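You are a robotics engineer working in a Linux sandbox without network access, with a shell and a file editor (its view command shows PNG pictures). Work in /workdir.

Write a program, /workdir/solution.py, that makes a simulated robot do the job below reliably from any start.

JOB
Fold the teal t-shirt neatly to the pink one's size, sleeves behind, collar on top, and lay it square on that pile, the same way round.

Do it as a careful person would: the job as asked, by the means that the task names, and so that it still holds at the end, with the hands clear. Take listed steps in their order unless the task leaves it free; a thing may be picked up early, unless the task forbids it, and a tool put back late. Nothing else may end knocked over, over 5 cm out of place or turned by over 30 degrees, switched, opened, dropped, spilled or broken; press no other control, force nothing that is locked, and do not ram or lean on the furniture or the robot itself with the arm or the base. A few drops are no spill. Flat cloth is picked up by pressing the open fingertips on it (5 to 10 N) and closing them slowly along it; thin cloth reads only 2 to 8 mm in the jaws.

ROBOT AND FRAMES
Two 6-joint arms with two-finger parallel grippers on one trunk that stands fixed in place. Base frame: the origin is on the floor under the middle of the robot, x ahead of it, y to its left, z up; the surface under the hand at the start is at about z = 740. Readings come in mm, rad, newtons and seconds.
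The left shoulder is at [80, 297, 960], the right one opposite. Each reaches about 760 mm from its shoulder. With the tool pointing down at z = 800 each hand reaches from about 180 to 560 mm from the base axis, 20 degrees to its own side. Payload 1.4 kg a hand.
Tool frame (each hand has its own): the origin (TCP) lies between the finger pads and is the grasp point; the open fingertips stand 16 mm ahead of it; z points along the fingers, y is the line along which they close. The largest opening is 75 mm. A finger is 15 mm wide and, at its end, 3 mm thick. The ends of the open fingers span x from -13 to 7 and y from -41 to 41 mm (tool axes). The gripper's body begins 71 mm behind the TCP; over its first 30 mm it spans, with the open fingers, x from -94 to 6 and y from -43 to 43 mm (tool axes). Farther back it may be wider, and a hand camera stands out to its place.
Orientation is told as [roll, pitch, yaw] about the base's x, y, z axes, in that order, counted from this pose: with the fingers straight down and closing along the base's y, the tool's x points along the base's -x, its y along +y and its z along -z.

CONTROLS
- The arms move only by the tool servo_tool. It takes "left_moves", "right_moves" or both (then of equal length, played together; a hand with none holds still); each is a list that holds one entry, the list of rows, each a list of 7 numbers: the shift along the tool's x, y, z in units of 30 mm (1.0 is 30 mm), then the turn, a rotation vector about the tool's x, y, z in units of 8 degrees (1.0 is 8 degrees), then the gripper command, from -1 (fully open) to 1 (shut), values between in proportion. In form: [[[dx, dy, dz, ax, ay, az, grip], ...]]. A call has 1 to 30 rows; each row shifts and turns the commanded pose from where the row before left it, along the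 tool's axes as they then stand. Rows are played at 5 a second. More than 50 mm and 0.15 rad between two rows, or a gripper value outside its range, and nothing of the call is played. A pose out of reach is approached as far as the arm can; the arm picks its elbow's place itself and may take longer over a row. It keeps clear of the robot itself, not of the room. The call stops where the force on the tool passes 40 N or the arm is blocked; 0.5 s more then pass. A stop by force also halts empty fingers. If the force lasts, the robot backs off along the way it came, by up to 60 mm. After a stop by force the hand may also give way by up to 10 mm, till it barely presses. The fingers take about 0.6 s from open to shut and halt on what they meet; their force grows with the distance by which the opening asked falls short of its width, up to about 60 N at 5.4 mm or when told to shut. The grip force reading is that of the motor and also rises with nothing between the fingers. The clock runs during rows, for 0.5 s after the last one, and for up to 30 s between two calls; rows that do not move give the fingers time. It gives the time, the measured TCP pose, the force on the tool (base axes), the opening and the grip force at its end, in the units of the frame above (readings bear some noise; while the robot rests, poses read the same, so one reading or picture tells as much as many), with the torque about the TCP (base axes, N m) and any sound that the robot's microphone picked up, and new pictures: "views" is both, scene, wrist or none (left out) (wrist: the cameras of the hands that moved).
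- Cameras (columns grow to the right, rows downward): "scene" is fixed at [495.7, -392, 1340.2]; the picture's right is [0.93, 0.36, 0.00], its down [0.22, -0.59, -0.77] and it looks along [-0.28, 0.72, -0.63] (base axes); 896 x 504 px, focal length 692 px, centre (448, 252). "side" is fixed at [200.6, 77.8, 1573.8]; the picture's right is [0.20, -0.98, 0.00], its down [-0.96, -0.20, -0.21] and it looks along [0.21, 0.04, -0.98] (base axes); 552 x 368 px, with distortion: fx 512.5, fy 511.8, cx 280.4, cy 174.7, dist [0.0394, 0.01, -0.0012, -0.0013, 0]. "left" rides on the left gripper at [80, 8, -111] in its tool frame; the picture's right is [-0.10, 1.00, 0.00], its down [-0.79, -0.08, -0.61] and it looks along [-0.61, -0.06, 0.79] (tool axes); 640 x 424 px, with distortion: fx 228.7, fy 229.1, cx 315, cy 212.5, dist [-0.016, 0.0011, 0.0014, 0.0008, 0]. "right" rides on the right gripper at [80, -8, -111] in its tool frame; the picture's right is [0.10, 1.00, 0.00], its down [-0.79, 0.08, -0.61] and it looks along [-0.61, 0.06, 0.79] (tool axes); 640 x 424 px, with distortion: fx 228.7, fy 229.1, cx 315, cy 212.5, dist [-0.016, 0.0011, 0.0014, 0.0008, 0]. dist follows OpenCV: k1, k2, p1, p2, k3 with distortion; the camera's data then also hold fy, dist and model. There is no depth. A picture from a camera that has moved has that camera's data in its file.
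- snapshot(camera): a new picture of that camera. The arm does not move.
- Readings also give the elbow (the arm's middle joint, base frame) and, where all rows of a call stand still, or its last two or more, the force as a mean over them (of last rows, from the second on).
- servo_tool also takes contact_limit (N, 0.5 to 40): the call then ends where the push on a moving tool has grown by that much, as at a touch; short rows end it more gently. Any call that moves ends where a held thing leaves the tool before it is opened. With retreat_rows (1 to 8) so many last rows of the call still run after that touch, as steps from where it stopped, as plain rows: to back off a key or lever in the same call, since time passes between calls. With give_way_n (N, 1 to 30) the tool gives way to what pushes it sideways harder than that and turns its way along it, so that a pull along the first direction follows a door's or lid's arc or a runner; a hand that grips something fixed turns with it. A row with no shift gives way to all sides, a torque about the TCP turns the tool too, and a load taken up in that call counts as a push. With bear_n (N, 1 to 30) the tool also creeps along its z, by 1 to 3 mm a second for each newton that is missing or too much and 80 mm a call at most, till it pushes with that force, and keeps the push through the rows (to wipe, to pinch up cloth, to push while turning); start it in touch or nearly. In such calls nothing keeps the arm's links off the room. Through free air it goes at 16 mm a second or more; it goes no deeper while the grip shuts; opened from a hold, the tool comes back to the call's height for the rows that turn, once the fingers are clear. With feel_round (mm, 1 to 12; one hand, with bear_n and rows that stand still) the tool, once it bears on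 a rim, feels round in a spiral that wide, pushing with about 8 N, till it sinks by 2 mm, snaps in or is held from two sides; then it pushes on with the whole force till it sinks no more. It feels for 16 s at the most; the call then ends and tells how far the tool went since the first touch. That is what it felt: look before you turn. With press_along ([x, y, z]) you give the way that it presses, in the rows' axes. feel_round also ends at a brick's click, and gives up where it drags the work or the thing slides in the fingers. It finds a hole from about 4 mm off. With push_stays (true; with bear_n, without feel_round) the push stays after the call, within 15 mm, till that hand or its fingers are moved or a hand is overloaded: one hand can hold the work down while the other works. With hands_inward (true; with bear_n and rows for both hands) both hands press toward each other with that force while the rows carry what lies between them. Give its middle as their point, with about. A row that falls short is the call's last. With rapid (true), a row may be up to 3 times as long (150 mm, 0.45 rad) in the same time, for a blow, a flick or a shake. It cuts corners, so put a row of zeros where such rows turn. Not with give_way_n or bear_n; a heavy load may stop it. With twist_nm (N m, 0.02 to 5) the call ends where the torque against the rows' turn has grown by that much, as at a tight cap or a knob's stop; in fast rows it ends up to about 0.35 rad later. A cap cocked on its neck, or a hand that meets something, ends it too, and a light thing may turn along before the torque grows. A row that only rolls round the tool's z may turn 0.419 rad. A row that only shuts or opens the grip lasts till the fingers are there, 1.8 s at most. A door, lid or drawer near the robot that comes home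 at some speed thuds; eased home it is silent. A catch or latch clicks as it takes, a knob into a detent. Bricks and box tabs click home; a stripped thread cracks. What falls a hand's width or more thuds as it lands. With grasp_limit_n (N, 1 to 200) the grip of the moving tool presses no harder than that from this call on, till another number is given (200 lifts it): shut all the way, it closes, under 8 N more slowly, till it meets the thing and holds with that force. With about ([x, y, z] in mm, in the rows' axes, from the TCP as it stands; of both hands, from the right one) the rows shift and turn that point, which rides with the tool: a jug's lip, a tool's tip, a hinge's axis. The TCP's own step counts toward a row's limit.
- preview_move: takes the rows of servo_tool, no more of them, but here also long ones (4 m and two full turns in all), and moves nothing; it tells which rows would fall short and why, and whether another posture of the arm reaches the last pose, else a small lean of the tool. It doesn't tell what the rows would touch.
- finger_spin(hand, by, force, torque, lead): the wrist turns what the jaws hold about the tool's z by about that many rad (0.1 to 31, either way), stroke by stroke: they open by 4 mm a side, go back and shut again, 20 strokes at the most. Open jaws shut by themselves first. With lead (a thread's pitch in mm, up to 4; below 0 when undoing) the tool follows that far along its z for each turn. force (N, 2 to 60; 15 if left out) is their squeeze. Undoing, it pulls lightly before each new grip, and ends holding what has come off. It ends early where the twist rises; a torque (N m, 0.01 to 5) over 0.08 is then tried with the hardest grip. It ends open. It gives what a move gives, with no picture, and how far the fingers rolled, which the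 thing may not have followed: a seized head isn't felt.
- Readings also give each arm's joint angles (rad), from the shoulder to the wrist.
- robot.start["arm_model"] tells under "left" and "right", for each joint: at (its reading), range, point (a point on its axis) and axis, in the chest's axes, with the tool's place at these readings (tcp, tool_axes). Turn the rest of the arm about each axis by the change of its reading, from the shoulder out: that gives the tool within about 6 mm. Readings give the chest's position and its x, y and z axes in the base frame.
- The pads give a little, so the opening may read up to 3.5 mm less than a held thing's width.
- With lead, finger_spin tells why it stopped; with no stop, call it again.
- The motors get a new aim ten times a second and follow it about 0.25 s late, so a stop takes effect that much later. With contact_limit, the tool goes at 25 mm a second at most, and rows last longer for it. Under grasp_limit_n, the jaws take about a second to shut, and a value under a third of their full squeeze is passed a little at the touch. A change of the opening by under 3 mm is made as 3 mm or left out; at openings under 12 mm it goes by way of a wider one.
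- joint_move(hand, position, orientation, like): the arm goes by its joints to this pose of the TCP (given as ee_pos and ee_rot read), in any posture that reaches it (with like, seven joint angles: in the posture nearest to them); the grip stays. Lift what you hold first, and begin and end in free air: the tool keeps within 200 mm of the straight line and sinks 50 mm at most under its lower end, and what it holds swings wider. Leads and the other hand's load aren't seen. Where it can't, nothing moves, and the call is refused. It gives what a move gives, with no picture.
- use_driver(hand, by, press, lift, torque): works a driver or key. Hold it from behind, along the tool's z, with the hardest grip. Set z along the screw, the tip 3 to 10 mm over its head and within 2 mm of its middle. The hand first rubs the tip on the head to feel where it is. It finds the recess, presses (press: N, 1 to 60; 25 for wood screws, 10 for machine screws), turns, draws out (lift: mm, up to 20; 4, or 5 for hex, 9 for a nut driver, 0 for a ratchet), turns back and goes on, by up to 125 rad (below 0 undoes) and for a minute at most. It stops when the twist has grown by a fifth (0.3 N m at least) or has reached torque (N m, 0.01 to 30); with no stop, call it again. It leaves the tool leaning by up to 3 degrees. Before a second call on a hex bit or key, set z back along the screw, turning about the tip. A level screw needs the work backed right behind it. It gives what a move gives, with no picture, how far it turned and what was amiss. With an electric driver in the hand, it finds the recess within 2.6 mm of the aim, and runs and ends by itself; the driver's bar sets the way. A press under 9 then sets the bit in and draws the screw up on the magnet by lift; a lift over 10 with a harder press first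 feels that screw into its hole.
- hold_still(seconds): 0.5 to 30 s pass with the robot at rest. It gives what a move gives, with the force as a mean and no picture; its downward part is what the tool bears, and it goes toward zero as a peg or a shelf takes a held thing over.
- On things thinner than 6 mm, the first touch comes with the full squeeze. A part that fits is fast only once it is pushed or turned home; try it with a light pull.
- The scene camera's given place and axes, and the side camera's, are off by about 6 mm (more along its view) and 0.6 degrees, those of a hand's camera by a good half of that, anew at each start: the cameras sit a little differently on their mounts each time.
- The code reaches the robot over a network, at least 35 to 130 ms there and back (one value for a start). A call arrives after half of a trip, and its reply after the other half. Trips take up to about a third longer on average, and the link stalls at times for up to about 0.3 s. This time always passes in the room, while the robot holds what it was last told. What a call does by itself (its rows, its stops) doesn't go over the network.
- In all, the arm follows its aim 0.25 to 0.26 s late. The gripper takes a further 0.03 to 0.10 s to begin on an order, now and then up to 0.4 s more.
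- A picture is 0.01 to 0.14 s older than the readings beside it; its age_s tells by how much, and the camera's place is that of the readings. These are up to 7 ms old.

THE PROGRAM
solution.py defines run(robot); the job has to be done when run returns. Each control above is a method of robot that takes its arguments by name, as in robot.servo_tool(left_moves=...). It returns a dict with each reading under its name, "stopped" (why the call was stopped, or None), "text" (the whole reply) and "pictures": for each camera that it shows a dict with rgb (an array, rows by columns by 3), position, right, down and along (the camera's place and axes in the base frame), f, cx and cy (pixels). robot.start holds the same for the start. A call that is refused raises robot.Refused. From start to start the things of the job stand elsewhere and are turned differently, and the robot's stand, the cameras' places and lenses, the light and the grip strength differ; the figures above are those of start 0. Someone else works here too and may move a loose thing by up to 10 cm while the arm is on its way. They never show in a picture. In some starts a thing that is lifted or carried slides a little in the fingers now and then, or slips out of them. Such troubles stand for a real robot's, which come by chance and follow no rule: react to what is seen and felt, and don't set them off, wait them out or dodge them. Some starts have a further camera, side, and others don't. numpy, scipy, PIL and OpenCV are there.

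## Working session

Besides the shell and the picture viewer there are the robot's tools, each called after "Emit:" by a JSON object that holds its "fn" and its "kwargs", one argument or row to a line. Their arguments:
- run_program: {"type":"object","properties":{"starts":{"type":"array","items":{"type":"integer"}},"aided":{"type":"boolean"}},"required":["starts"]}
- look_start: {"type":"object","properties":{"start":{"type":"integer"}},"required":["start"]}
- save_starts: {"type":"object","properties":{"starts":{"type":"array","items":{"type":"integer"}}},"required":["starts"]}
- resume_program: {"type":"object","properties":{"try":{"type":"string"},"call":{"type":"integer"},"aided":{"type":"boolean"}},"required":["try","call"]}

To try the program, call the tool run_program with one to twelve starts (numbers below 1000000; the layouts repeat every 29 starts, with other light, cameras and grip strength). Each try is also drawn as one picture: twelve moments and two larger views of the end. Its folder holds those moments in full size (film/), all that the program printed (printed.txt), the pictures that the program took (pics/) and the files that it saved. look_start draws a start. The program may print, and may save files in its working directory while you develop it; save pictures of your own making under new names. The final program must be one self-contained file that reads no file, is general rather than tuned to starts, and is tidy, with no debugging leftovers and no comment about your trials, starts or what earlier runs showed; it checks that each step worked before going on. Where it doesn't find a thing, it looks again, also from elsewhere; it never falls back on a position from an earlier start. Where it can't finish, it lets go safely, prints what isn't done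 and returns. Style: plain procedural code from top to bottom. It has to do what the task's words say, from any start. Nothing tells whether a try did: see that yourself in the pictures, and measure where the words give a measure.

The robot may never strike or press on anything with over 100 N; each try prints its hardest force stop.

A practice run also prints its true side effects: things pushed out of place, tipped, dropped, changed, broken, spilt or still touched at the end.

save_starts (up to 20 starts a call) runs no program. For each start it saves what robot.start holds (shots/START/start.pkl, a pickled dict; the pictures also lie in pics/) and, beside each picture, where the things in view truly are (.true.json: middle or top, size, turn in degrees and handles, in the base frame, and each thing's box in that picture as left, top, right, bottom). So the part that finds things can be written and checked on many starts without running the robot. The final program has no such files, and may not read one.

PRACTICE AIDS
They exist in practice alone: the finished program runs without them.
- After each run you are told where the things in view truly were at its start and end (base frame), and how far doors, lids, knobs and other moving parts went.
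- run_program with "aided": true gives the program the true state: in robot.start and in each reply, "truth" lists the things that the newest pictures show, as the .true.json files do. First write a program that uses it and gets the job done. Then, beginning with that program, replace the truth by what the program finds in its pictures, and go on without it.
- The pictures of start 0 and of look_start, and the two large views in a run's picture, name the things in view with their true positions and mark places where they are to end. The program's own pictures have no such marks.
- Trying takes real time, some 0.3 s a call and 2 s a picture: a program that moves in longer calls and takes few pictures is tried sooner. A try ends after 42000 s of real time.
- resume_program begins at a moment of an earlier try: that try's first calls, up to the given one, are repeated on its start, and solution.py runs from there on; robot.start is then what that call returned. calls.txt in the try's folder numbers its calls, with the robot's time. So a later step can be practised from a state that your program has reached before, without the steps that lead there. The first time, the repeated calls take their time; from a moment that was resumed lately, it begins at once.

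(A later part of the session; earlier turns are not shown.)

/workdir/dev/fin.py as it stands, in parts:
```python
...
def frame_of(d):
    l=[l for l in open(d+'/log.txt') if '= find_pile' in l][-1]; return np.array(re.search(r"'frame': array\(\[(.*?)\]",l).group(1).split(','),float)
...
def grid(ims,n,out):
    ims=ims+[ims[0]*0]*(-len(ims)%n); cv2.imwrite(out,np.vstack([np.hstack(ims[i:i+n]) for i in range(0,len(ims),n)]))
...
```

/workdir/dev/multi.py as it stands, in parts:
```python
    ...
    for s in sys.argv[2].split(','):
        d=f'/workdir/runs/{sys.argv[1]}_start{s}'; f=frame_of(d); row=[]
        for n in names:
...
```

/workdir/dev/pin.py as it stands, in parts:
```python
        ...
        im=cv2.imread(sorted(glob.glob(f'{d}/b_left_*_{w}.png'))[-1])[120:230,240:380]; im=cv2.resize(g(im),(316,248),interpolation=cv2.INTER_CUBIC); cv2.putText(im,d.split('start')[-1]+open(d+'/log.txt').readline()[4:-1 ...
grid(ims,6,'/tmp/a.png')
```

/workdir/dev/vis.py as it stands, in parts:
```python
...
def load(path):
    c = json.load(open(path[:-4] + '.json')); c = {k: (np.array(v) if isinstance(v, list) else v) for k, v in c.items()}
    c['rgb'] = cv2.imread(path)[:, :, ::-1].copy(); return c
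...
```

```bash
cd /workdir; cat src/d_see.py
```

```text
# ---------------------------------------------------------------- seeing

def place(frame, points):
    """Points given in a frame on the table, in the base frame."""
    cos, sin = heading(frame[2])
    return np.asarray(points, float)[..., :2] @ [[cos, sin], [-sin, cos]] + frame[:2]


def moved(frame, u, v, turn=0):
    """The frame that lies at (u, v) in this one."""
    return np.r_[place(frame, (u, v)), frame[2] + turn]


def within(frame, points):
    """Points given in the base frame, in a frame on the table."""
    cos, sin = heading(frame[2])
    return (np.asarray(points, float)[..., :2] - frame[:2]) @ [[cos, -sin], [sin, cos]]


def along_outline(corners, z):
    """Points 1 mm apart round a polygon, at the height z."""
    ring = np.vstack([corners, corners[:1]])
    way = np.r_[0, np.cumsum(np.linalg.norm(np.diff(ring, axis=0), axis=1))]
    at = np.arange(0, way[-1])
    return np.c_[np.interp(at, way, ring[:, 0]), np.interp(at, way, ring[:, 1]), np.full(len(at), z)]


OUTLINE = along_outline(SHIRT, CLOTH)
CREASE = np.array([(0, v, CLOTH + 2) for v in range(-150, 151)])
COLLAR = OUTLINE[OUTLINE[:, 0] > LENGTH - 9] + [-LENGTH, 0, 4]


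def tints(rgb):
    """Red and blue against green, as logarithms, so that shade does not change them."""
    shade = np.log(cv2.GaussianBlur(rgb.astype(np.float32), (0, 0), 1.0) + 6)
    return shade[..., [0, 2]] - shade[..., [1]]


def colour_cast(picture):
    """How far a camera's colours are off, as the teal shirt shows it."""
    tint = tints(picture['rgb']).reshape(-1, 2)
    teal = tint[tint[:, 0] < -0.38]
    return np.median(teal, axis=0) - TEAL if len(teal) > 2000 else np.zeros(2)


def to_pixels(view, points):
    seen = (points - view['position']) @ view['axes'].T
    return seen[:, :2] / np.maximum(seen[:, 2:], 1.0) * np.diag(view['lens'])[:2] + view['lens'][:2, 2]


def to_level(view, pixels, z):
    rays = np.c_[pixels, np.ones(len(pixels))] @ np.linalg.inv(view['lens']).T @ view['axes']
    return view['position'] + rays * (z - view['position'][2]) / np.minimum(rays[:, 2:], -1e-3)


def read_picture(picture, cast):
    """A picture without its lens distortion, sorted into colours."""
    lens = np.array([[picture['f'], 0, picture['cx']], [0, picture.get('fy', picture['f']), picture['cy']], [0, 0, 1]])
    rgb = cv2.undistort(picture['rgb'], lens, np.array(picture.get('dist', np.zeros(5)), float))
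    red, blue = np.moveaxis(tints(rgb) - cast, -1, 0)
    sure = (red < -0.38) & (abs(blue) < 0.15)
    teal = (red < -0.2) & grown(sure, 3)
    position = np.array(picture['position'], float)
    return dict(lens=lens, position=position, pivot=position, free=np.ones_like(teal), teal=teal,
                axes=np.array([picture['right'], picture['down'], picture['along']], float),
                wood=(red > 0.04) & (red < 0.42) & (blue < -0.16),
                pink=(red + blue > 0.12) & (blue > -0.1) & (red < 0.6) & (rgb[..., 0] > 70))


def gripper_mask(view, tip, axes, opening):
    """The part of a hand camera's picture that its gripper may hide."""
    ends = [(x, y * (opening / 2 + 7), 4) for x in (-17, 11) for y in (-1, 1)]
    body = [(x, y * 54, z) for x in (-96, 10) for y in (-1, 1) for z in (-75, -117)]
    hull = cv2.convexHull(to_pixels(view, tip + np.array(ends + body) @ axes.T).astype(np.int32))
    return cv2.fillConvexPoly(np.zeros(view['teal'].shape, np.uint8), hull, 1) > 0


def grown(mask, pixels):
    return cv2.dilate(mask.astype(np.uint8), np.ones((2 * pixels + 1, 2 * pixels + 1))) > 0


def displaced(view, turn, shift):
    """The view with its camera turned about the pivot and shifted."""
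    pivot = view['pivot'] + shift
    return dict(view, axes=view['axes'] @ turn.T, pivot=pivot, position=pivot + turn @ (view['position'] - view['pivot']))


def leaned(view, lean):
    """The view with its camera turned about the x and y axes by lean[:2], and raised by lean[2]."""
    return displaced(view, Rot.from_rotvec([*lean[:2], 0], degrees=True).as_matrix(), [0, 0, lean[2]])


def rim_of(inside, outside):
    """Pixels on the rim of the patches of inside where outside borders them, and the rim's normals there."""
    soft = cv2.GaussianBlur(inside.astype(np.float32), (0, 0), 1.5)
    rims = cv2.findContours((soft > 0.5).astype(np.uint8), cv2.RETR_LIST, cv2.CHAIN_APPROX_NONE)[0]
    pixels = np.vstack([np.zeros((0, 2), int)] + [rim[:, 0] for rim in rims if len(rim) > 30])
    pixels = pixels[np.pad(grown(outside, 4)[3:-3, 3:-3], 3)[pixels[:, 1], pixels[:, 0]]]
    slope = np.dstack(np.gradient(soft)[::-1])[pixels[:, 1], pixels[:, 0]]
    normals = -slope / (np.linalg.norm(slope, axis=1, keepdims=True) + 1e-6)
    return pixels + 0.5 * normals, normals


def from_above(view, picture, z, step, frame=(0, 0, 0), box=TABLE_TOP):
    """A box of the frame on the level z, as seen from above: cell (i, j) lies at step * (i, j) from the box's corner."""
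    cells = np.moveaxis(np.mgrid[box[0]:box[1]:step, box[2]:box[3]:step], 0, -1)
    points = np.c_[place(frame, cells).reshape(-1, 2), np.full(cells.size // 2, z)]
    pixels = to_pixels(view, points).reshape(cells.shape).astype(np.float32)
    return cv2.remap(picture.astype(np.float32), pixels, None, cv2.INTER_LINEAR)


def largest_patch(top):
    """Points 2 mm apart that fill the hull of the largest patch in a picture of the table top from above."""
    top = cv2.morphologyEx((top > 0.5).astype(np.uint8), cv2.MORPH_OPEN, np.ones((3, 3)))
    rims = cv2.findContours(top, cv2.RETR_EXTERNAL, cv2.CHAIN_APPROX_SIMPLE)[0]
    patch = np.zeros_like(top)
    if rims:
        cv2.fillPoly(patch, [cv2.convexHull(max(rims, key=cv2.contourArea))], 1)
    return 2.0 * np.argwhere(patch) + TABLE_TOP[::2]


def pink_patch(view):
    return largest_patch(from_above(view, view['pink'], PILE_RIM, 2))


def measure(patch, near):
    """The frame in the middle of a four-sided patch, headed about along near; its length, and its widths along it."""
    edge = cv2.minAreaRect(patch.astype(np.float32))[2]
    frame = np.r_[patch.mean(0), near + (edge - near + 45) % 90 - 45]
    for _ in range(3):
        u, v = within(frame, patch).T
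        bands = np.linspace(u.min() + 45, u.max() - 45, 9)
        sides = np.array([(v[abs(u - band) < 3].min(), v[abs(u - band) < 3].max()) for band in bands])
        slope, offset = np.polyfit(bands, sides.mean(1), 1)
        frame = np.r_[place(frame, [(u.min() + u.max()) / 2, offset]), frame[2] + np.degrees(slope)]
    return frame, np.ptp(u), np.ptp(sides, axis=1)


def flat_rim(view):
    return rim_of(view['teal'], view['wood'])


def pile_rim(view):
    return rim_of(view['pink'], ~grown(view['teal'] | ~view['free'], 9))


def model_of(view, rim, frame, z):
    """A rim as points in the frame, to find the same thing again from elsewhere."""
    points = within(frame, to_level(view, rim[0], z))
    return np.c_[points, np.full(len(points), z)]


def match(view, rim, model, frame, doubt=1.0):
    """Lays the model's points on the rim. The camera may lean a little, the more the greater the doubt about it.

    Returns the model's frame, the lean, and the share of the model in view that has met the rim.
    """
    pixels, normals = rim
    if len(pixels) < 60:
        return np.array(frame), np.zeros(3), 0.0

    def drawn(guess, points):
        return to_pixels(leaned(view, guess[3:]), np.c_[place(guess, points), points[:, 2]])

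    def misses(guess, points, weight):
        return np.r_[weight * ((drawn(guess, points) - pixels) * normals).sum(1), (guess - start) / leeway]

    guess = start = np.r_[frame, 0, 0, 0].astype(float)
    leeway = np.r_[10, 10, 3, doubt * np.array([0.05, 0.05, 0.3])]
    for reach in (25, 25, 18, 12, 8, 8, 5, 3, 2, 2):
        gaps, nearest = cKDTree(drawn(guess, model)).query(pixels)
        guess = least_squares(misses, guess, args=(model[nearest], 1 / (1 + (gaps / reach) ** 2)), max_nfev=4).x
    spots = drawn(guess, model)
    inside = spots[(spots > 0).all(1) & (spots < np.array(view['free'].shape[::-1]) - 1).all(1)]
    inside = inside[view['free'][inside[:, 1].astype(int), inside[:, 0].astype(int)]]
    return guess[:3], guess[3:], (cKDTree(pixels).query(inside)[0] < 3).sum() / max(len(inside), 150)


def search_shirt(view, doubt):
    """The best match of the flat shirt's outline anywhere in view."""
    top = from_above(view, view['teal'] * 1.0 - view['wood'], CLOTH, 5)
    rim, fits = flat_rim(view), []
    for angle in range(-40, 41, 10):
        frame = np.r_[-300 * heading(angle), angle]
        shape = cv2.fillPoly(np.zeros((141, 141), np.uint8), [(place(frame, SHIRT)[:, ::-1] / 5 + 70).round().astype(np.int32)], 1)
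        score = cv2.filter2D(top, -1, (2.0 * shape - grown(shape, 8)).astype(np.float32), borderType=cv2.BORDER_CONSTANT)
        frame[:2] += 5.0 * np.array(np.unravel_index(score.argmax(), score.shape)) + TABLE_TOP[::2]
        fits.append(match(view, rim, OUTLINE, frame, doubt))
    return max(fits, key=lambda fit: fit[2])


def chest_of(view, frame, z, margin=0):
    """What is not teal on the chest of a shirt that lies in this frame, seen from above."""
    return from_above(view, view['free'] & ~view['teal'], z, 2, frame, CHEST + margin * np.array([-1, 1, -1, 1]))


def search_print(rig, view, frame, z):
    """The shirt's frame, as the print on its chest tells it, looked for about the given one; and how alike the print is."""
    known, middle, fits = np.sort(rig['chests'], axis=0)[-2], CHEST[:2].mean(), []
    for angle in frame[2] + np.arange(-20, 21):
        turned = np.r_[place(frame, (middle, 0)) - middle * heading(angle), angle]
        score = cv2.matchTemplate(chest_of(view, turned, z, 130), known, cv2.TM_CCOEFF_NORMED)
        fits.append((np.r_[place(turned, 2 * np.array(np.unravel_index(score.argmax(), score.shape)) - 130), angle], score.max()))
    return max(fits, key=lambda fit: fit[1])


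def stirred(before, after):
    """Whether the shirt has moved between two pictures of a fixed camera."""
    changed = before['teal'] & after['wood'] | before['wood'] & after['teal']
    return (~grown(~changed, 4)).sum() > 150
```

```bash
cd /workdir; cat src/e_job.py; cat dev/x_dev.py
```

```text
# ---------------------------------------------------------------- looking for things

def look(rig, camera):
    """A new picture; that of a hand's camera with the known errors of the arm's readings taken out."""
    view = read_picture(rig['robot'].snapshot(camera=camera)['pictures'][camera], rig['cast'][camera])
    if camera not in HANDS:
        return view
    tip, axes = read_pose(rig, camera)
    view.update(pivot=tip, free=~gripper_mask(view, tip, axes, rig['now'][camera + '_grip_width']))
    shift, turn = misreading(rig, camera, tip, axes)
    return displaced(dict(view, position=view['position'] + axes @ rig['errors'][camera][9:]), turn, shift)


def overview(rig, hands, step=(0, 0)):
    rig['opening'].update({h: 22 for h in hands})
    glide(rig, [{h: OVERVIEW[h] + aim_at(step, 0, 0) for h in hands}])


def find_shirt(rig, doubt=1.0):
    """The frame of the shirt while it lies flat, as all the cameras that see it agree on it."""
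    for step in ((0, 0), (70, 60), (20, -90)):
        overview(rig, HANDS, step)
        fits = [search_shirt(look(rig, h), doubt) for h in HANDS]
        frames = [frame for frame, _, met in fits if met > 0.7]
        if frames:
            return np.mean(frames, axis=0)
    raise Trouble('I do not see the teal t-shirt lying flat')


def learn_errors(rig, hand, shirt):
    """The hand looks at the flat shirt from several sides. Its known shape tells by how much the arm's readings are off."""
    rig['errors'][hand] = np.zeros(len(ERROR_SIZES))
    spread, good = np.diag(ERROR_SIZES ** 2), 0
    for aim in [OVERVIEW[hand], *SURVEY[hand]]:
        glide(rig, [{hand: aim}])
        view = look(rig, hand)
        frame, lean = shirt, np.zeros(3)
        for _ in range(2):
            frame, more, met = match(leaned(view, lean), flat_rim(view), OUTLINE, frame, 30)
            lean += more
        if met > 0.75:
            rig['chests'].append(chest_of(leaned(view, lean), frame, CLOTH))
            turn = Rot.from_rotvec([0, 0, shirt[2] - frame[2]], degrees=True) * Rot.from_rotvec([*lean[:2], 0], degrees=True)
            twist = np.r_[turn.as_rotvec(degrees=True), place(shirt, within(frame, view['pivot'])) - view['pivot'][:2], lean[2]]
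            effect = effects(hand, *read_pose(rig, hand))
            gain = spread @ effect.T @ np.linalg.inv(effect @ spread @ effect.T + np.diag(VIEW_NOISE ** 2))
            rig['errors'][hand] += gain @ twist
            spread, good = spread - gain @ effect @ spread, good + 1
    glide(rig, [{hand: OVERVIEW[hand]}, {hand: ASIDE[hand]}])
    return good >= 3


def calibrate(rig):
    """Finds the flat shirt, and by it the errors of both arms' readings."""
    for _ in range(3):
        before = look(rig, 'scene')
        shirt = find_shirt(rig, 10)
        frame, _, met = match(before, flat_rim(before), OUTLINE, shirt, 2)
        if met > 0.35 and abs(frame[2] - shirt[2]) < 10 and np.linalg.norm(frame[:2] - shirt[:2]) < 50:
            shirt = np.r_[(place(frame, (200, 0)) + place(shirt, (200, 0))) / 2 - 200 * heading(frame[2]), frame[2]]
        glide(rig, [{RIGHT: ASIDE[RIGHT]}])
        if all([learn_errors(rig, h, shirt) for h in HANDS]) and not stirred(before, look(rig, 'scene')):
            return shirt
    raise Trouble('I could not get my bearings from the teal t-shirt')


def spot_pile(rig):
    """Roughly the middle of the pink shirt."""
    for step in ((0, 0), (110, -110), (0, -280)):
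        overview(rig, [RIGHT], step)
        patch = pink_patch(look(rig, RIGHT))
        if len(patch) > 4000:
            return patch.mean(0)
    raise Trouble('I do not see the pink t-shirt')


def find_pile(rig, middle):
    """The pink shirt's frame, size and outline; it is looked for first about the given middle."""
    for _ in range(4):
        glide(rig, [{RIGHT: aim_at((max(0.7 * middle[0] + 47, 250), middle[1] + 215), 1005, -4, -4)}])
        view = look(rig, RIGHT)
        patch = pink_patch(view)
        if len(patch) < 4000:
            middle = spot_pile(rig)
            continue
        frame, length, widths = measure(patch, 0)
        model = model_of(view, pile_rim(view), frame, PILE_RIM)
        model = model[(abs(model[:, :2]) < np.array([length, widths.max()]) / 2 + 12).all(1)]
        if len(np.unique(np.arctan2(model[:, 1], model[:, 0]) // 0.1)) > 53 and np.linalg.norm(frame[:2] - middle) < 20:
            return dict(frame=frame, length=length, width=widths.max(), model=model)
        middle = frame[:2]
    raise Trouble('I do not see the whole of the pink t-shirt')


def follow_pile(rig, pile):
    """The pile's frame as it is now: the left hand's camera sees a part of it past the hanging shirt."""
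    view = look(rig, LEFT)
    view['free'] &= ~view['teal']
    rim = pile_rim(view)
    fits = [match(view, rim, pile['model'], moved(pile['frame'], u, v)) for u in (0, -70, 70) for v in (0, -70, 70)]
    frame, _, met = max(fits, key=lambda fit: fit[2])
    return frame if met > 0.6 and np.linalg.norm(frame[:2] - pile['frame'][:2]) > 25 else pile['frame']


def find_halved(rig, crease):
    """The frames of the halved shirt's crease and collar; it is looked for about the given crease."""
    for step in ((-20, -20), (-20, -90), (40, 40)):
        glide(rig, [{LEFT: OVERVIEW[LEFT] + aim_at(step, 0, 0), RIGHT: aim_at((330, -220), 980, 20)}])
        view = look(rig, LEFT)
        shirt, alike = search_print(rig, view, moved(crease, -MIDDLE, 0), CLOTH + 6)
        edge, _, met = match(view, flat_rim(view), CREASE, moved(shirt, MIDDLE + 5, 0), 0.3)
        edge = moved(edge, 0, within(edge, place(shirt, (MIDDLE + 5, 0)))[1])
        reach = within(edge, largest_patch(from_above(view, view['teal'], CLOTH + 6, 2)))[:, 0]
        if alike > 0.7 and met > 0.4 and -35 < reach.min() and reach.max() < MIDDLE + 45:
            return edge, moved(shirt, LENGTH, 0)
    raise Trouble('the shirt does not lie neatly halved')


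# ---------------------------------------------------------------- the job

def pinch(rig, grips, least=1.2):
    """Pinches the cloth up at grips, (x, y, yaw, tilt) for each hand; tells whether it was there and is held."""
    hands = list(grips)
    before = look(rig, 'scene')

    def over(height):
        return {h: aim_at((x, y), TABLE + height, yaw, tilt) for h, (x, y, yaw, tilt) in grips.items()}

    rig['opening'].update({h: PINCH for h in hands})
    glide(rig, [over(90), over(40)])
    if not stirred(before, look(rig, 'scene')):
        glide(rig, [over(17)], 100)
        for hand in hands:
            bear(rig, hand, [PINCH] * 8, 0.4)
        for hand in hands:
            bear(rig, hand, [*range(PINCH - 4, 7, -4), 0, 0, 0], 0.9)
        set_fingers(rig, hands, 0)
        shift(rig, hands, [(0, 0, 50)], watch=False)
        if all(holds(rig, h) and rig['now'][h + '_grip_width'] > least for h in hands):
            rig['picked'].update(over(22))
            return True
        glide(rig, [over(22)], 100, watch=False)
        set_fingers(rig, hands, 22)
    shift(rig, hands, [(0, 0, 90)])
    return False


def take_middle(rig, shirt):
    """Both hands pinch the flat shirt half way up, near its sides."""
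    def grip(hand, frame):
        spot, yaw = place(frame, (MIDDLE, SIDE[hand] * WIDE)), frame[2] + {LEFT: -80, RIGHT: 70}[hand]
        return (*spot, yaw, least_tilt(rig, hand, spot, yaw))

    for _ in range(4):
        glide(rig, [{h: aim_at(grip(h, shirt)[:2], TABLE + 130, *grip(h, shirt)[2:]) for h in HANDS}])
        views = {h: look(rig, h) for h in HANDS}
        fits = {h: match(view, flat_rim(view), OUTLINE, shirt) for h, view in views.items()}
        if min(met for _, _, met in fits.values()) > 0.5 and pinch(rig, {h: grip(h, fits[h][0]) for h in HANDS}):
            return
        shirt = find_shirt(rig)
    raise Trouble('I could not pick up the shirt')


def halve(rig, crease):
    """Hangs the shirt from its middle and lays it down toward the robot, so that its lower half ends up behind."""
    def key(frame, u, height):
        return {h: aim_at(place(frame, (u, SIDE[h] * (WIDE + TAUT))), TABLE + height, frame[2] + {LEFT: -80, RIGHT: 70}[h], 5) for h in HANDS}

    middle = np.mean([fingertips(rig, h)[:2] for h in HANDS], axis=0)
    above = np.r_[place(crease, (MIDDLE + 12, 0)), crease[2]]
    start = np.r_[middle, crease[2]]
    glide(rig, [key(start + 0.15 * (above - start), 0, 170), key(start + 0.5 * (above - start), 0, 275), key(above, 0, 285)], 140)
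    glide(rig, [key(crease, u, height) for u, height in ((MIDDLE + 5, 242), (170, 165), (98, 97), (20, 40), (0, 15))], 120, watch=False)
    let_go(rig, HANDS, -15 * heading(crease[2]))


def take_side(rig, crease, fold):
    """Both hands pinch the halved shirt on its left fold line, the left one at the crease and the right one at the shoulder.

    Returns where they hold it, as u from the middle of its length.
    """
    for _ in range(4):
        crease, neck = find_halved(rig, crease)
        spot = place(crease, (EDGE, fold + OUTSET))
        if pinch(rig, {LEFT: (*spot, crease[2] - 8, 4)}):
            break
    else:
        raise Trouble('I could not pick up the halved shirt')
    length = within(crease, neck)[0]
    rig['picked'][LEFT] = aim_at(spot, TABLE + 35, crease[2] - 8, 12, 55)
    glide(rig, [rig['picked']], 125)
    neck, yaw = moved(neck, -5, 20, -4), crease[2] + 25
    spot = place(neck, (-SHOULDER, fold))
    tilt = least_tilt(rig, RIGHT, spot, yaw)
    glide(rig, [{RIGHT: aim_at(spot - (0, 120), TABLE + 170, yaw, tilt)}])
    for short in SHOULDER + 10 * np.arange(4):
        glide(rig, [{RIGHT: aim_at(spot - (0, 45), TABLE + 110, yaw, tilt)}])
        view = look(rig, RIGHT)
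        found, _, met = match(view, flat_rim(view), COLLAR, neck, 0.3)
        if met > 0.5:
            neck = found
        spot = place(np.r_[neck[:2], crease[2]], (-short, fold))
        if pinch(rig, {RIGHT: (*spot, yaw, tilt)}, 3.5):
            return {LEFT: EDGE - length / 2, RIGHT: length / 2 - short + STRETCH}
    raise Trouble('I could not pick up the shoulder')


def widest_swing(rig, frame, u):
    """How far to the right of the pile's middle the left hand reaches, and with which turn about the vertical."""
    for swing in range(SWING, 30, -2):
        for turn in range(-12, SPLAY + 1, 2):
            tip, axes = as_read(rig, LEFT, aim_at(place(frame, (u, -swing)), PILE_TOP + 220, frame[2], turn, 90))
            if room(LEFT, tip, axes[None])[0] > 0.035:
                return swing, turn
    raise Trouble('the pile is out of reach')


def lay_keys(rig, frame, held, fold):
    """The hands' aims for laying the hanging shirt on the pile: above it, out to the right, and back to the left."""
    swing, turn = widest_swing(rig, frame, held[LEFT] + AHEAD)
    high = {LEFT: (-8, 0, 82), RIGHT: (frame[2] + 25, 52, -15)}
    far = {LEFT: (frame[2], turn, 90), RIGHT: (frame[2] + 18, 56, -4)}
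    over = {LEFT: (frame[2] - 8, 0, 80), RIGHT: (frame[2] + 25, 38, -18)}
    back = {LEFT: (frame[2] - 8, 0, 62), RIGHT: (frame[2] + 25, 22, -20)}
    low = {LEFT: (frame[2] - 8, -9, 38), RIGHT: (frame[2] + 25, 12, -10)}
    slant = np.sqrt(CHORD ** 2 - (swing - 20) ** 2)
    if DRAG:
        way = [(135, 400, high), (135, 370, high), (60, slant + 15, high), (10, slant, high)]
    else:
        way = [(LAND, 400, high), (LAND, 388, high), (LAND - 8, 365, high), (-15, 284, high)]
    way += [(-swing, slant, far), (-swing, 208, far), (-40, 178, over), (20, 125, back), (62, 72, back), (fold - 25, 35, low), (fold - 10, 18, low)]
    return [{h: aim_at(place(frame, (held[h] + AHEAD, v)), PILE_TOP + height, *turns[h]) for h in HANDS} for v, height, turns in way]


def lay_on_pile(rig, held, pile, fold):
    """Hangs the halved shirt from its left fold line and lays it on the pile to and fro, so that both sides end up behind."""
    start, end = dict(rig['aim']), lay_keys(rig, pile['frame'], held, fold)[0]

    def between(way, turned, z):
        return {h: np.r_[start[h][:2] + way * (end[h] - start[h])[:2], z, start[h][3:] + turned * (end[h] - start[h])[3:]] for h in HANDS}

    glide(rig, [between(0.05, 0.3, TABLE + 170), between(0.2, 0.8, TABLE + 350), between(0.45, 0.8, PILE_TOP + 400)], 125)
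    pile['frame'] = follow_pile(rig, pile)
    keys = lay_keys(rig, pile['frame'], held, fold)
    glide(rig, keys[:1], 125)
    glide(rig, keys[1:6], SPEED, watch=False)
    glide(rig, keys[6:], SPEED, watch=False)
    let_go(rig, HANDS, 22 * heading(pile['frame'][2] + 90))


def faults(rig, pile):
    """Looks at the folded shirt from above, and lists what is wrong with it."""
    frame, top = pile['frame'], 0
    draw_back(rig)
    for v in (45, -25):
        glide(rig, [{RIGHT: aim_at(place(frame, (0, v)), 1040, frame[2] + 88)}])
        view = look(rig, RIGHT)
        top = np.maximum(top, from_above(view, view['teal'], PACKET, 2))
    patch = within(frame, largest_patch(top))
    shirt, alike = search_print(rig, view, moved(frame, -pile['length'] / 2 - MIDDLE, 0), PACKET)
    if len(patch) < 4000 or alike < 0.6:
        return ['the shirt does not lie on the pile with its front up']
    half = np.array([pile['length'], pile['width']]) / 2
    sides = [sign * patch[:, [axis, 1 - axis]] for sign in (1, -1) for axis in (0, 1)]
    farthest = np.array([side[:, 0].max() for side in sides])
    edges = np.array([side[abs(side[:, 1]) < 60, 0].max(initial=0) for side in sides])
    beyond, collar = edges - np.tile(half, 2), within(frame, place(shirt, (LENGTH - 40, 0)))[1]
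    print('Its far, left, near and right edges lie %d, %d, %d and %d mm beyond those of the pink shirt; its collar is %d mm off the middle.' % (*beyond, collar))
    checks = {'it is not of the pink shirt\'s size': abs(beyond[:2] + beyond[2:]).max() > 25, 'it is not square on the pile': abs(beyond).max() > 25,
              'a corner sticks out': (farthest - edges).max() > 15, 'the collar is not in the middle': abs(collar) > 25}
    return [fault for fault, found in checks.items() if found]


def do_job(rig):
    shirt = calibrate(rig)
    pile = find_pile(rig, spot_pile(rig))
    fold = (pile['width'] - NARROWER) / 2
    beside = max(place(pile['frame'], (u, pile['width'] / 2))[1] for u in (-120, 120)) + 185
    crease = np.array([298, np.clip(beside, -10, 30), 0])
    halved = False
    for _ in range(4):
        try:
            if not halved:
                take_middle(rig, shirt)
                halve(rig, crease)
                halved = True
            lay_on_pile(rig, take_side(rig, crease, fold), pile, fold)
            return faults(rig, pile)
        except Slip as slip:
            print('Starting this step again:', slip)
            put_back(rig)
            draw_back(rig)
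    raise Trouble('the shirt kept slipping out of the fingers')


def run(robot):
    rig = dict(robot=robot, now=robot.start, opening={h: 75 for h in HANDS}, aim={h: np.zeros(6) for h in HANDS},
               errors={h: np.zeros(len(ERROR_SIZES)) for h in HANDS}, chests=[], picked={},
               cast={camera: colour_cast(picture) for camera, picture in robot.start['pictures'].items()})
    try:
        wrong = do_job(rig)
    except Trouble as trouble:
        wrong = [str(trouble)]
    try:
        if rig['picked']:
            put_back(rig)
        draw_back(rig)
    except Trouble as trouble:
        set_fingers(rig, HANDS, 75)
        wrong.append(str(trouble))
    print('Not done: ' + '; '.join(wrong) + '.' if wrong else 'Done: the teal t-shirt lies folded on the pile.')


# ---- dev logging (not part of the final program)
import os, time, traceback, sys, pickle
np.set_printoptions(precision=1, suppress=True, linewidth=200)
LOG = open('log.txt', 'w'); T0 = time.time(); N = [0]; RIG = []; PAT = 0
def log(*a): LOG.write(' '.join(str(x) for x in a) + '\n'); LOG.flush()
def start_number(): return int(os.environ.get('DRY') or os.getcwd().split('start')[-1])
def stage():
    names = [f.name for f in traceback.extract_stack()]; names = names[names.index("run") + 2:] if 'run' in names else names
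    return '/'.join(n for n in dict.fromkeys(names) if n not in ('stage', 'play', 'glide', 'match', 'run', 'look', 'logged', '<dictcomp>', '<listcomp>', 'servo_tool', 'do_job'))[:30]
_play, _match, _look, _run, _measure, _stirred = play, match, look, run, measure, stirred
def true_teal(r):
    for t in r.get('truth', []):
        if 'teal' in t['name']: log('   TRUE', np.array(t['own_corners']).astype(int).tolist(), t['neck'], t['top_z'], 'wall %.0f' % (time.time() - T0))
def play(rig, rows, **kw):
    RIG[:] = [rig]
    st = stage(); extra = (st in SHOW) and 'bear_n' not in kw
    _play(rig, rows, **kw, **({'views': 'both'} if extra else {})); r = rig['now']; N[0] += 1
    for h in rows:
        log('%3d %-26s t=%.1f %s' % (N[0], st, r['clock'], h[0]), fingertips(rig, h), np.degrees(r[h + '_ee_rot']).round(), 'F', np.array(r[h + '_ft_force']).round(), 'w', r[h + '_grip_width'], r[h + '_grasp_force'], r['stopped'] or '')
    for l in r['text'].split('\n'):
        if 'reach' in l or 'sound' in l or 'left the' in l: log('   !!', l[:200])
    if extra: true_teal(r)
SHOW = ('lay_on_pile', 'halve/let_go/shift', 'take_side/pinch/set_fingers')
_bear = bear
def bear(rig, hand, *a):
    def shot(n):
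        if not os.environ.get('DRY') and 'take_side' in stage():
            p = rig['robot'].snapshot(camera=hand)['pictures'][hand]; cv2.imwrite('b_%s_%03d_%s.png' % (hand, N[0], n), p['rgb'][..., ::-1]); pickle.dump(({k: v for k, v in p.items() if k != 'rgb'}, read_pose(rig, hand), rig['errors'][hand], rig['now'][hand + '_grip_width']), open('b_%s_%03d_%s.pkl' % (hand, N[0], n), 'wb'))
    shot('open' if a[0][-1] else 'down'); _bear(rig, hand, *a)
    if not a[0][-1]: shot('shut')
def look(rig, camera):
    N[0] += 1; v = _look(rig, camera)
    if not os.environ.get('DRY'): pickle.dump({k: v[k] for k in ('lens', 'position', 'pivot', 'axes')}, open('view_%03d_%s.pkl' % (N[0], camera), 'wb'))
    return v
def match(view, rim, model, frame, *a):
    r = _match(view, rim, model, frame, *a)
    if 'search' in [f.name[:6] for f in traceback.extract_stack()] or 'learn' in stage(): return r
    log('    match', stage(), 'frame', r[0], 'moved', r[0] - frame, 'lean', r[1], 'met %.2f' % r[2], len(rim[0])); return r
def stirred(a, b):
    log('    stirred', [int((~grown(~(a['teal'] & b['wood'] | a['wood'] & b['teal']), k)).sum()) for k in (0, 2, 4)]); return _stirred(a, b)
def measure(patch, near):
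    r = _measure(patch, near); log('    measure', stage(), r[0], 'len %.0f' % r[1], r[2].round()); return r
def logged(f):
    def logged(*a):
        r = f(*a); log('  =', f.__name__, {k: v for k, v in r.items() if k != 'model'} if isinstance(r, dict) else r, a[0]['errors'] if f.__name__ == 'calibrate' else ''); return r
    return logged
calibrate, find_pile, search_shirt, search_print, find_halved, follow_pile, widest_swing, take_side = (logged(f) for f in (calibrate, find_pile, search_shirt, search_print, find_halved, follow_pile, widest_swing, take_side))
_pinch = pinch
def pinch(rig, grips, *a):
    log('  grips', {h: np.array(g) for h, g in grips.items()}); return _pinch(rig, grips, *a)
def run(robot):
    v = VAR.get(start_number(), {}); globals().update(v); log('VAR', v)
    _run(robot)
_faults = faults
def faults(rig, pile):
    r = _faults(rig, pile); f = pile['frame']
    if os.environ.get('DRY') and not PAT: return r
    true_teal(rig['robot'].snapshot(camera='right')) if PAT else None
    if PAT:
        set_fingers(rig, [RIGHT], 60)
        for u, v, yaw in ((-80, -80, 88), (-10, -85, 88), (60, -80, 88), (-80, 0, 88), (-80, 75, 88)):
            spot = place(f, (u, v)); tilt = least_tilt(rig, RIGHT, spot, f[2] + yaw * 0.9)
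            glide(rig, [{RIGHT: aim_at(spot, PILE_TOP + z, f[2] + yaw * 0.9, tilt)} for z in (90, 60)])
            glide(rig, [{RIGHT: aim_at(spot, PILE_TOP + z, f[2] + yaw * 0.9, tilt)} for z in (5,)], 60)
            play(rig, {RIGHT: [[0, 0, 0, 0, 0, 0, grip_value(60)]] * 8}, bear_n=8)
            shift(rig, [RIGHT], [(0, 0, 90)])
        set_fingers(rig, [RIGHT], 22)
        glide(rig, [{RIGHT: aim_at(place(f, (0, -25)), 1040, f[2] + 88, 0)}]); look(rig, RIGHT)
    glide(rig, [{RIGHT: aim_at((230, -540), 1000, 0, 0), LEFT: aim_at(place(f, (0, 190)), 900, f[2] - 90, 15)}]); look(rig, LEFT)
    true_teal(rig['robot'].snapshot(camera='scene')); true_teal(rig['robot'].snapshot(camera='right'))
    return r
```

```bash
cd /workdir; cat dev/top.py; python3 dev/top.py 020; ls runs | tail -30; ls runs/020_start27 runs/020_start27/pics | head -100
```

```text
"""top views of a batch -> /tmp/top.png ; left views -> /tmp/left.png"""
import sys; sys.path.insert(0,'/workdir/dev')
from fin import *
ds=sorted(glob.glob(f'/workdir/runs/{sys.argv[1]}_start*'),key=lambda d:int(d.split('start')[-1]))
ims=[];more=[]
for d in ds:
    f=frame_of(d); a=np.radians(f[2]); want=np.r_[f[:2]-105*np.array([-np.sin(a),np.cos(a)]),1165]
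    c=[p for p in sorted(glob.glob(d+'/pics/*_right.png'))[-5:] if np.linalg.norm(load(p)['position']-want)<50]
    if not c: print('no top view',d); continue
    ims.append(view(c[0],f,R=170,s=0.72))
    if len(c)>1: more.append(view(c[-1],f,R=170,s=0.72))
    print(d.split('/')[-1],[l.split('] ')[-1].split()[0] for l in open(d+'/log.txt') if 'TRUE' in l][-3:],end=' | ')
grid(ims+more,4,'/tmp/top.png')
def raw(d,cam,k,box):
    im=cv2.imread(sorted(glob.glob(d+f'/pics/*_{cam}.png'))[k])[box]; im=cv2.resize(im,None,fx=475/im.shape[1],fy=475/im.shape[1],interpolation=cv2.INTER_CUBIC); cv2.putText(im,d.split('/')[-1],(4,14),0,0.5,(0,255,255),1); return im
grid([raw(d,'left',-1,np.s_[100:300,110:410]) for d in ds],4,'/tmp/left.png')
020_start20 ['830.0', '823.0', '823.0'] | 020_start21 ['830.0', '829.0', '829.0'] | 020_start27 ['838.0', '838.0', '838.0'] | 020_start28 ['832.0', '829.0', '829.0'] | 020_start29 ['826.0', '827.0', '827.0'] | 020_start32 ['830.0', '823.0', '823.0'] | 020_start34 ['838.0', '836.0', '836.0'] | 020_start35 ['825.0', '826.0', '826.0'] | 020_start38 ['827.0', '826.0', '826.0'] | 020_start43 ['845.0', '843.0', '843.0'] | 020_start44 ['842.0', '838.0', '838.0'] | no top view /workdir/runs/020_start45
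018_start43
018_start44
018_start45
018_start46
018_start48
018_start55
019_start18
019_start21
019_start24
019_start26
019_start27
019_start28
019_start34
019_start35
019_start38
019_start44
019_start48
019_start9
020_start20
020_start21
020_start27
020_start28
020_start29
020_start32
020_start34
020_start35
020_start38
020_start43
020_start44
020_start45
runs/020_start27:
b_left_057_open.pkl
b_left_057_open.png
b_left_058_down.pkl
b_left_058_down.png
b_left_059_shut.pkl
b_left_059_shut.png
b_right_069_open.pkl
b_right_069_open.png
b_right_070_down.pkl
b_right_070_down.png
b_right_071_shut.pkl
b_right_071_shut.png
calls.txt
film
film.png
log.txt
pics
printed.txt
solution.py
view_001_scene.pkl
view_003_left.pkl
view_004_right.pkl
view_007_left.pkl
view_009_left.pkl
view_011_left.pkl
view_013_left.pkl
view_015_left.pkl
view_017_left.pkl
view_020_right.pkl
view_022_right.pkl
view_024_right.pkl
view_026_right.pkl
view_028_right.pkl
view_030_scene.pkl
view_032_right.pkl
view_034_right.pkl
view_036_left.pkl
view_037_right.pkl
view_038_scene.pkl
view_040_scene.pkl
view_053_left.pkl
view_054_scene.pkl
view_056_scene.pkl
view_065_right.pkl
view_066_scene.pkl
view_068_scene.pkl
view_075_left.pkl
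view_084_right.pkl
view_086_right.pkl
view_088_left.pkl

runs/020_start27/pics:
000_left.json
000_left.png
000_right.json
000_right.png
000_scene.json
000_scene.png
000_side.json
000_side.png
001_scene.json
001_scene.png
003_left.json
003_left.png
004_right.json
004_right.png
008_left.json
008_left.png
010_left.json
010_left.png
013_left.json
013_left.png
015_left.json
015_left.png
018_left.json
018_left.png
020_left.json
020_left.png
024_right.json
024_right.png
026_right.json
026_right.png
029_right.json
029_right.png
032_right.json
032_right.png
034_right.json
034_right.png
037_scene.json
037_scene.png
039_right.json
039_right.png
041_right.json
041_right.png
044_left.json
044_left.png
045_right.json
045_right.png
046_scene.json
```

View /tmp/top.png

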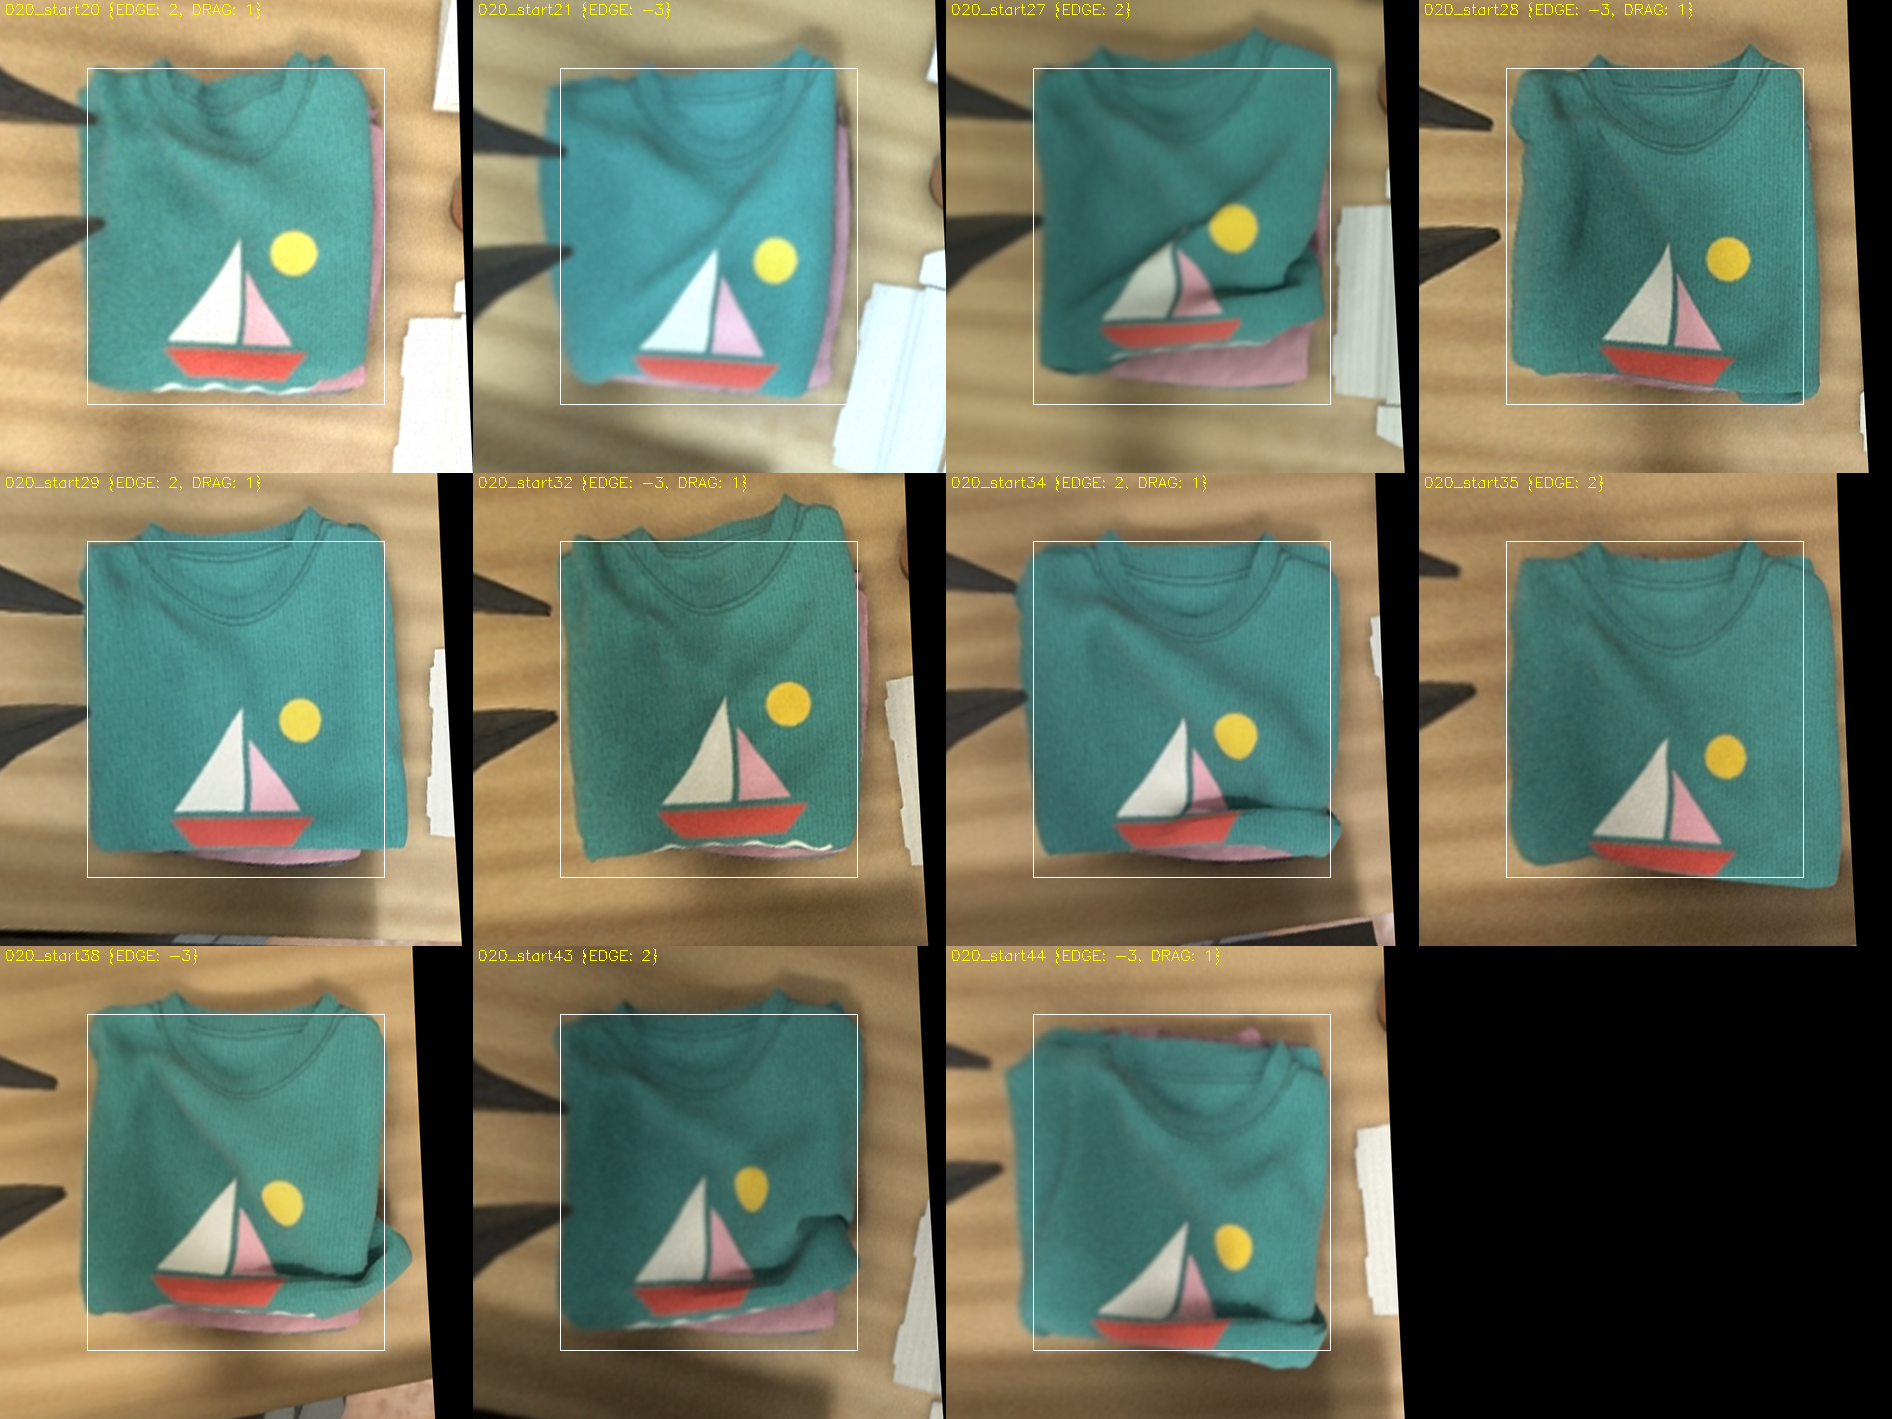

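```bash
cd /workdir; cat dev/fin.py; cat > /tmp/s.py <<'E'
import sys; sys.path.insert(0,'/workdir/dev')
from fin import *
import json
ims=[]
for s in sys.argv[2].split(','):
    d=f'/workdir/runs/{sys.argv[1]}_start{s}'; f=frame_of(d)
    p=sorted(glob.glob(d+'/pics/*_scene.png'))[-1]; j=json.load(open(p[:-3]+'json')); im=cv2.imread(p)
    q=np.array([j['right'],j['down'],j['along']])@(np.r_[f[:2],800]-np.array(j['position'])); x,y=q[:2]/q[2]*j['f']+[j['cx'],j['cy']]
    im=cv2.copyMakeBorder(im,300,300,300,300,0)[int(y)+300-150:int(y)+300+150,int(x)+300-210:int(x)+300+210]
    im=cv2.resize(im,None,fx=1.5,fy=1.5,interpolation=cv2.INTER_CUBIC); cv2.putText(im,s,(4,14),0,0.5,(0,255,255),1); ims.append(im)
grid(ims,3,'/tmp/a.png')
E
python3 /tmp/s.py 020 27,34,38,44,43,28,35,21,29; tail -25 runs/020_start27/calls.txt | cut -c1-200
```

```text
"""final views of a batch: python3 dev/fin.py BATCH [which] ; which: top(-1 right) / beside(-2 right) / left"""
import sys, glob, pickle, re; sys.path.insert(0,'/workdir/dev')
from vis import *
def corrected(path):
    c=load(path); d=path.split('/pics/')[0]; cam=path.split('_')[-1][:-4]
    views=sorted(glob.glob(f'{d}/view_*_{cam}.pkl')); best=None
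    for v in views:
        v=pickle.load(open(v,'rb')); e=np.linalg.norm(v['position']-c['position'])+100*np.abs(v['axes']-cam_axes(c)).max()
        if best is None or e<best[0]+1e-9: best=(e,v)
    if best and best[0]<45: v=best[1]; c=dict(c,position=v['position'],right=v['axes'][0],down=v['axes'][1],along=v['axes'][2])
    return c
def frame_of(d):
    l=[l for l in open(d+'/log.txt') if '= find_pile' in l][-1]; return np.array(re.search(r"'frame': array\(\[(.*?)\]",l).group(1).split(','),float)
def view(path,f,z=795,R=190,s=0.8):
    c=corrected(path); a=np.radians(f[2]); U,V=np.meshgrid(np.arange(R,-R,-s),np.arange(R,-R,-s),indexing='ij')
    X=f[0]+U*np.cos(a)-V*np.sin(a); Y=f[1]+U*np.sin(a)+V*np.cos(a)
    uv=project(c,np.stack([X,Y,np.full_like(X,z)],-1)).astype(np.float32)
    im=np.ascontiguousarray(cv2.remap(c['rgb'],uv[...,0],uv[...,1],cv2.INTER_CUBIC)[:,:,::-1])
    cv2.rectangle(im,(int((R-107)/s),int((R-121)/s)),(int((R+107)/s),int((R+121)/s)),(255,255,255),1)
    cv2.putText(im,path.split('runs/')[-1].split('/pics')[0]+' '+open(path.split('/pics')[0]+'/log.txt').readline()[4:-1].replace("'",''),(4,14),0,0.5,(0,255,255),1); return im
def grid(ims,n,out):
    ims=ims+[ims[0]*0]*(-len(ims)%n); cv2.imwrite(out,np.vstack([np.hstack(ims[i:i+n]) for i in range(0,len(ims),n)]))
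if __name__=='__main__':
    ds=sorted(glob.glob(f'/workdir/runs/{sys.argv[1]}_start*'),key=lambda d:int(d.split('start')[-1]))
    grid([view(sorted(glob.glob(d+'/pics/*_right.png'))[-1],frame_of(d)) for d in ds],4,'/tmp/top.png')
    def raw(d,cam,k,box):
        im=cv2.imread(sorted(glob.glob(d+f'/pics/*_{cam}.png'))[k])[box]; im=cv2.resize(im,None,fx=475/im.shape[1],fy=475/im.shape[1],interpolation=cv2.INTER_CUBIC); cv2.putText(im,d.split('/')[-1],(4,14),0,0.5,(0,255,255),1); return im
    grid([raw(d,'left',-1,np.s_[0:300,100:540]) for d in ds],4,'/tmp/left.png')
    grid([raw(d,'right',-2,np.s_[20:300,0:320]) for d in ds],4,'/tmp/beside.png')
74 120.2 s servo_tool
75 120.3 s snapshot
76 123.2 s servo_tool
77 123.3 s snapshot
78 124.3 s servo_tool
79 125.6 s servo_tool
80 130.3 s servo_tool
81 130.5 s snapshot
82 133.8 s servo_tool
83 137.5 s servo_tool
84 141.3 s servo_tool
85 142.9 s servo_tool
86 144.6 s servo_tool
87 147.3 s servo_tool
88 149.8 s servo_tool
89 152.9 s servo_tool
90 153.0 s snapshot
91 154.3 s servo_tool
92 154.4 s snapshot
93 158.3 s servo_tool
94 158.4 s snapshot
95 158.6 s snapshot
96 158.7 s snapshot
97 161.8 s servo_tool
98 164.9 s servo_toolTraceback (most recent call last):
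  File "/tmp/s.py", line 11, in <module>
    grid(ims,3,'/tmp/a.png')
    ~~~~^^^^^^^^^^^^^^^^^^^^
  File "/workdir/dev/fin.py", line 22, in grid
    ims=ims+[ims[0]*0]*(-len(ims)%n); cv2.imwrite(out,np.vstack([np.hstack(ims[i:i+n]) for i in range(0,len(ims),n)]))
                                                                 ~~~~~~~~~^^^^^^^^^^^^
    return _nx.concatenate(arrs, 1, dtype=dtype, casting=casting)
           ~~~~~~~~~~~~~~~^^^^^^^^^^^^^^^^^^^^^^^^^^^^^^^^^^^^^^^
ValueError: all the input array dimensions except for the concatenation axis must match exactly, but along dimension 0, the array at index 0 has size 450 and the array at index 1 has size 24
```

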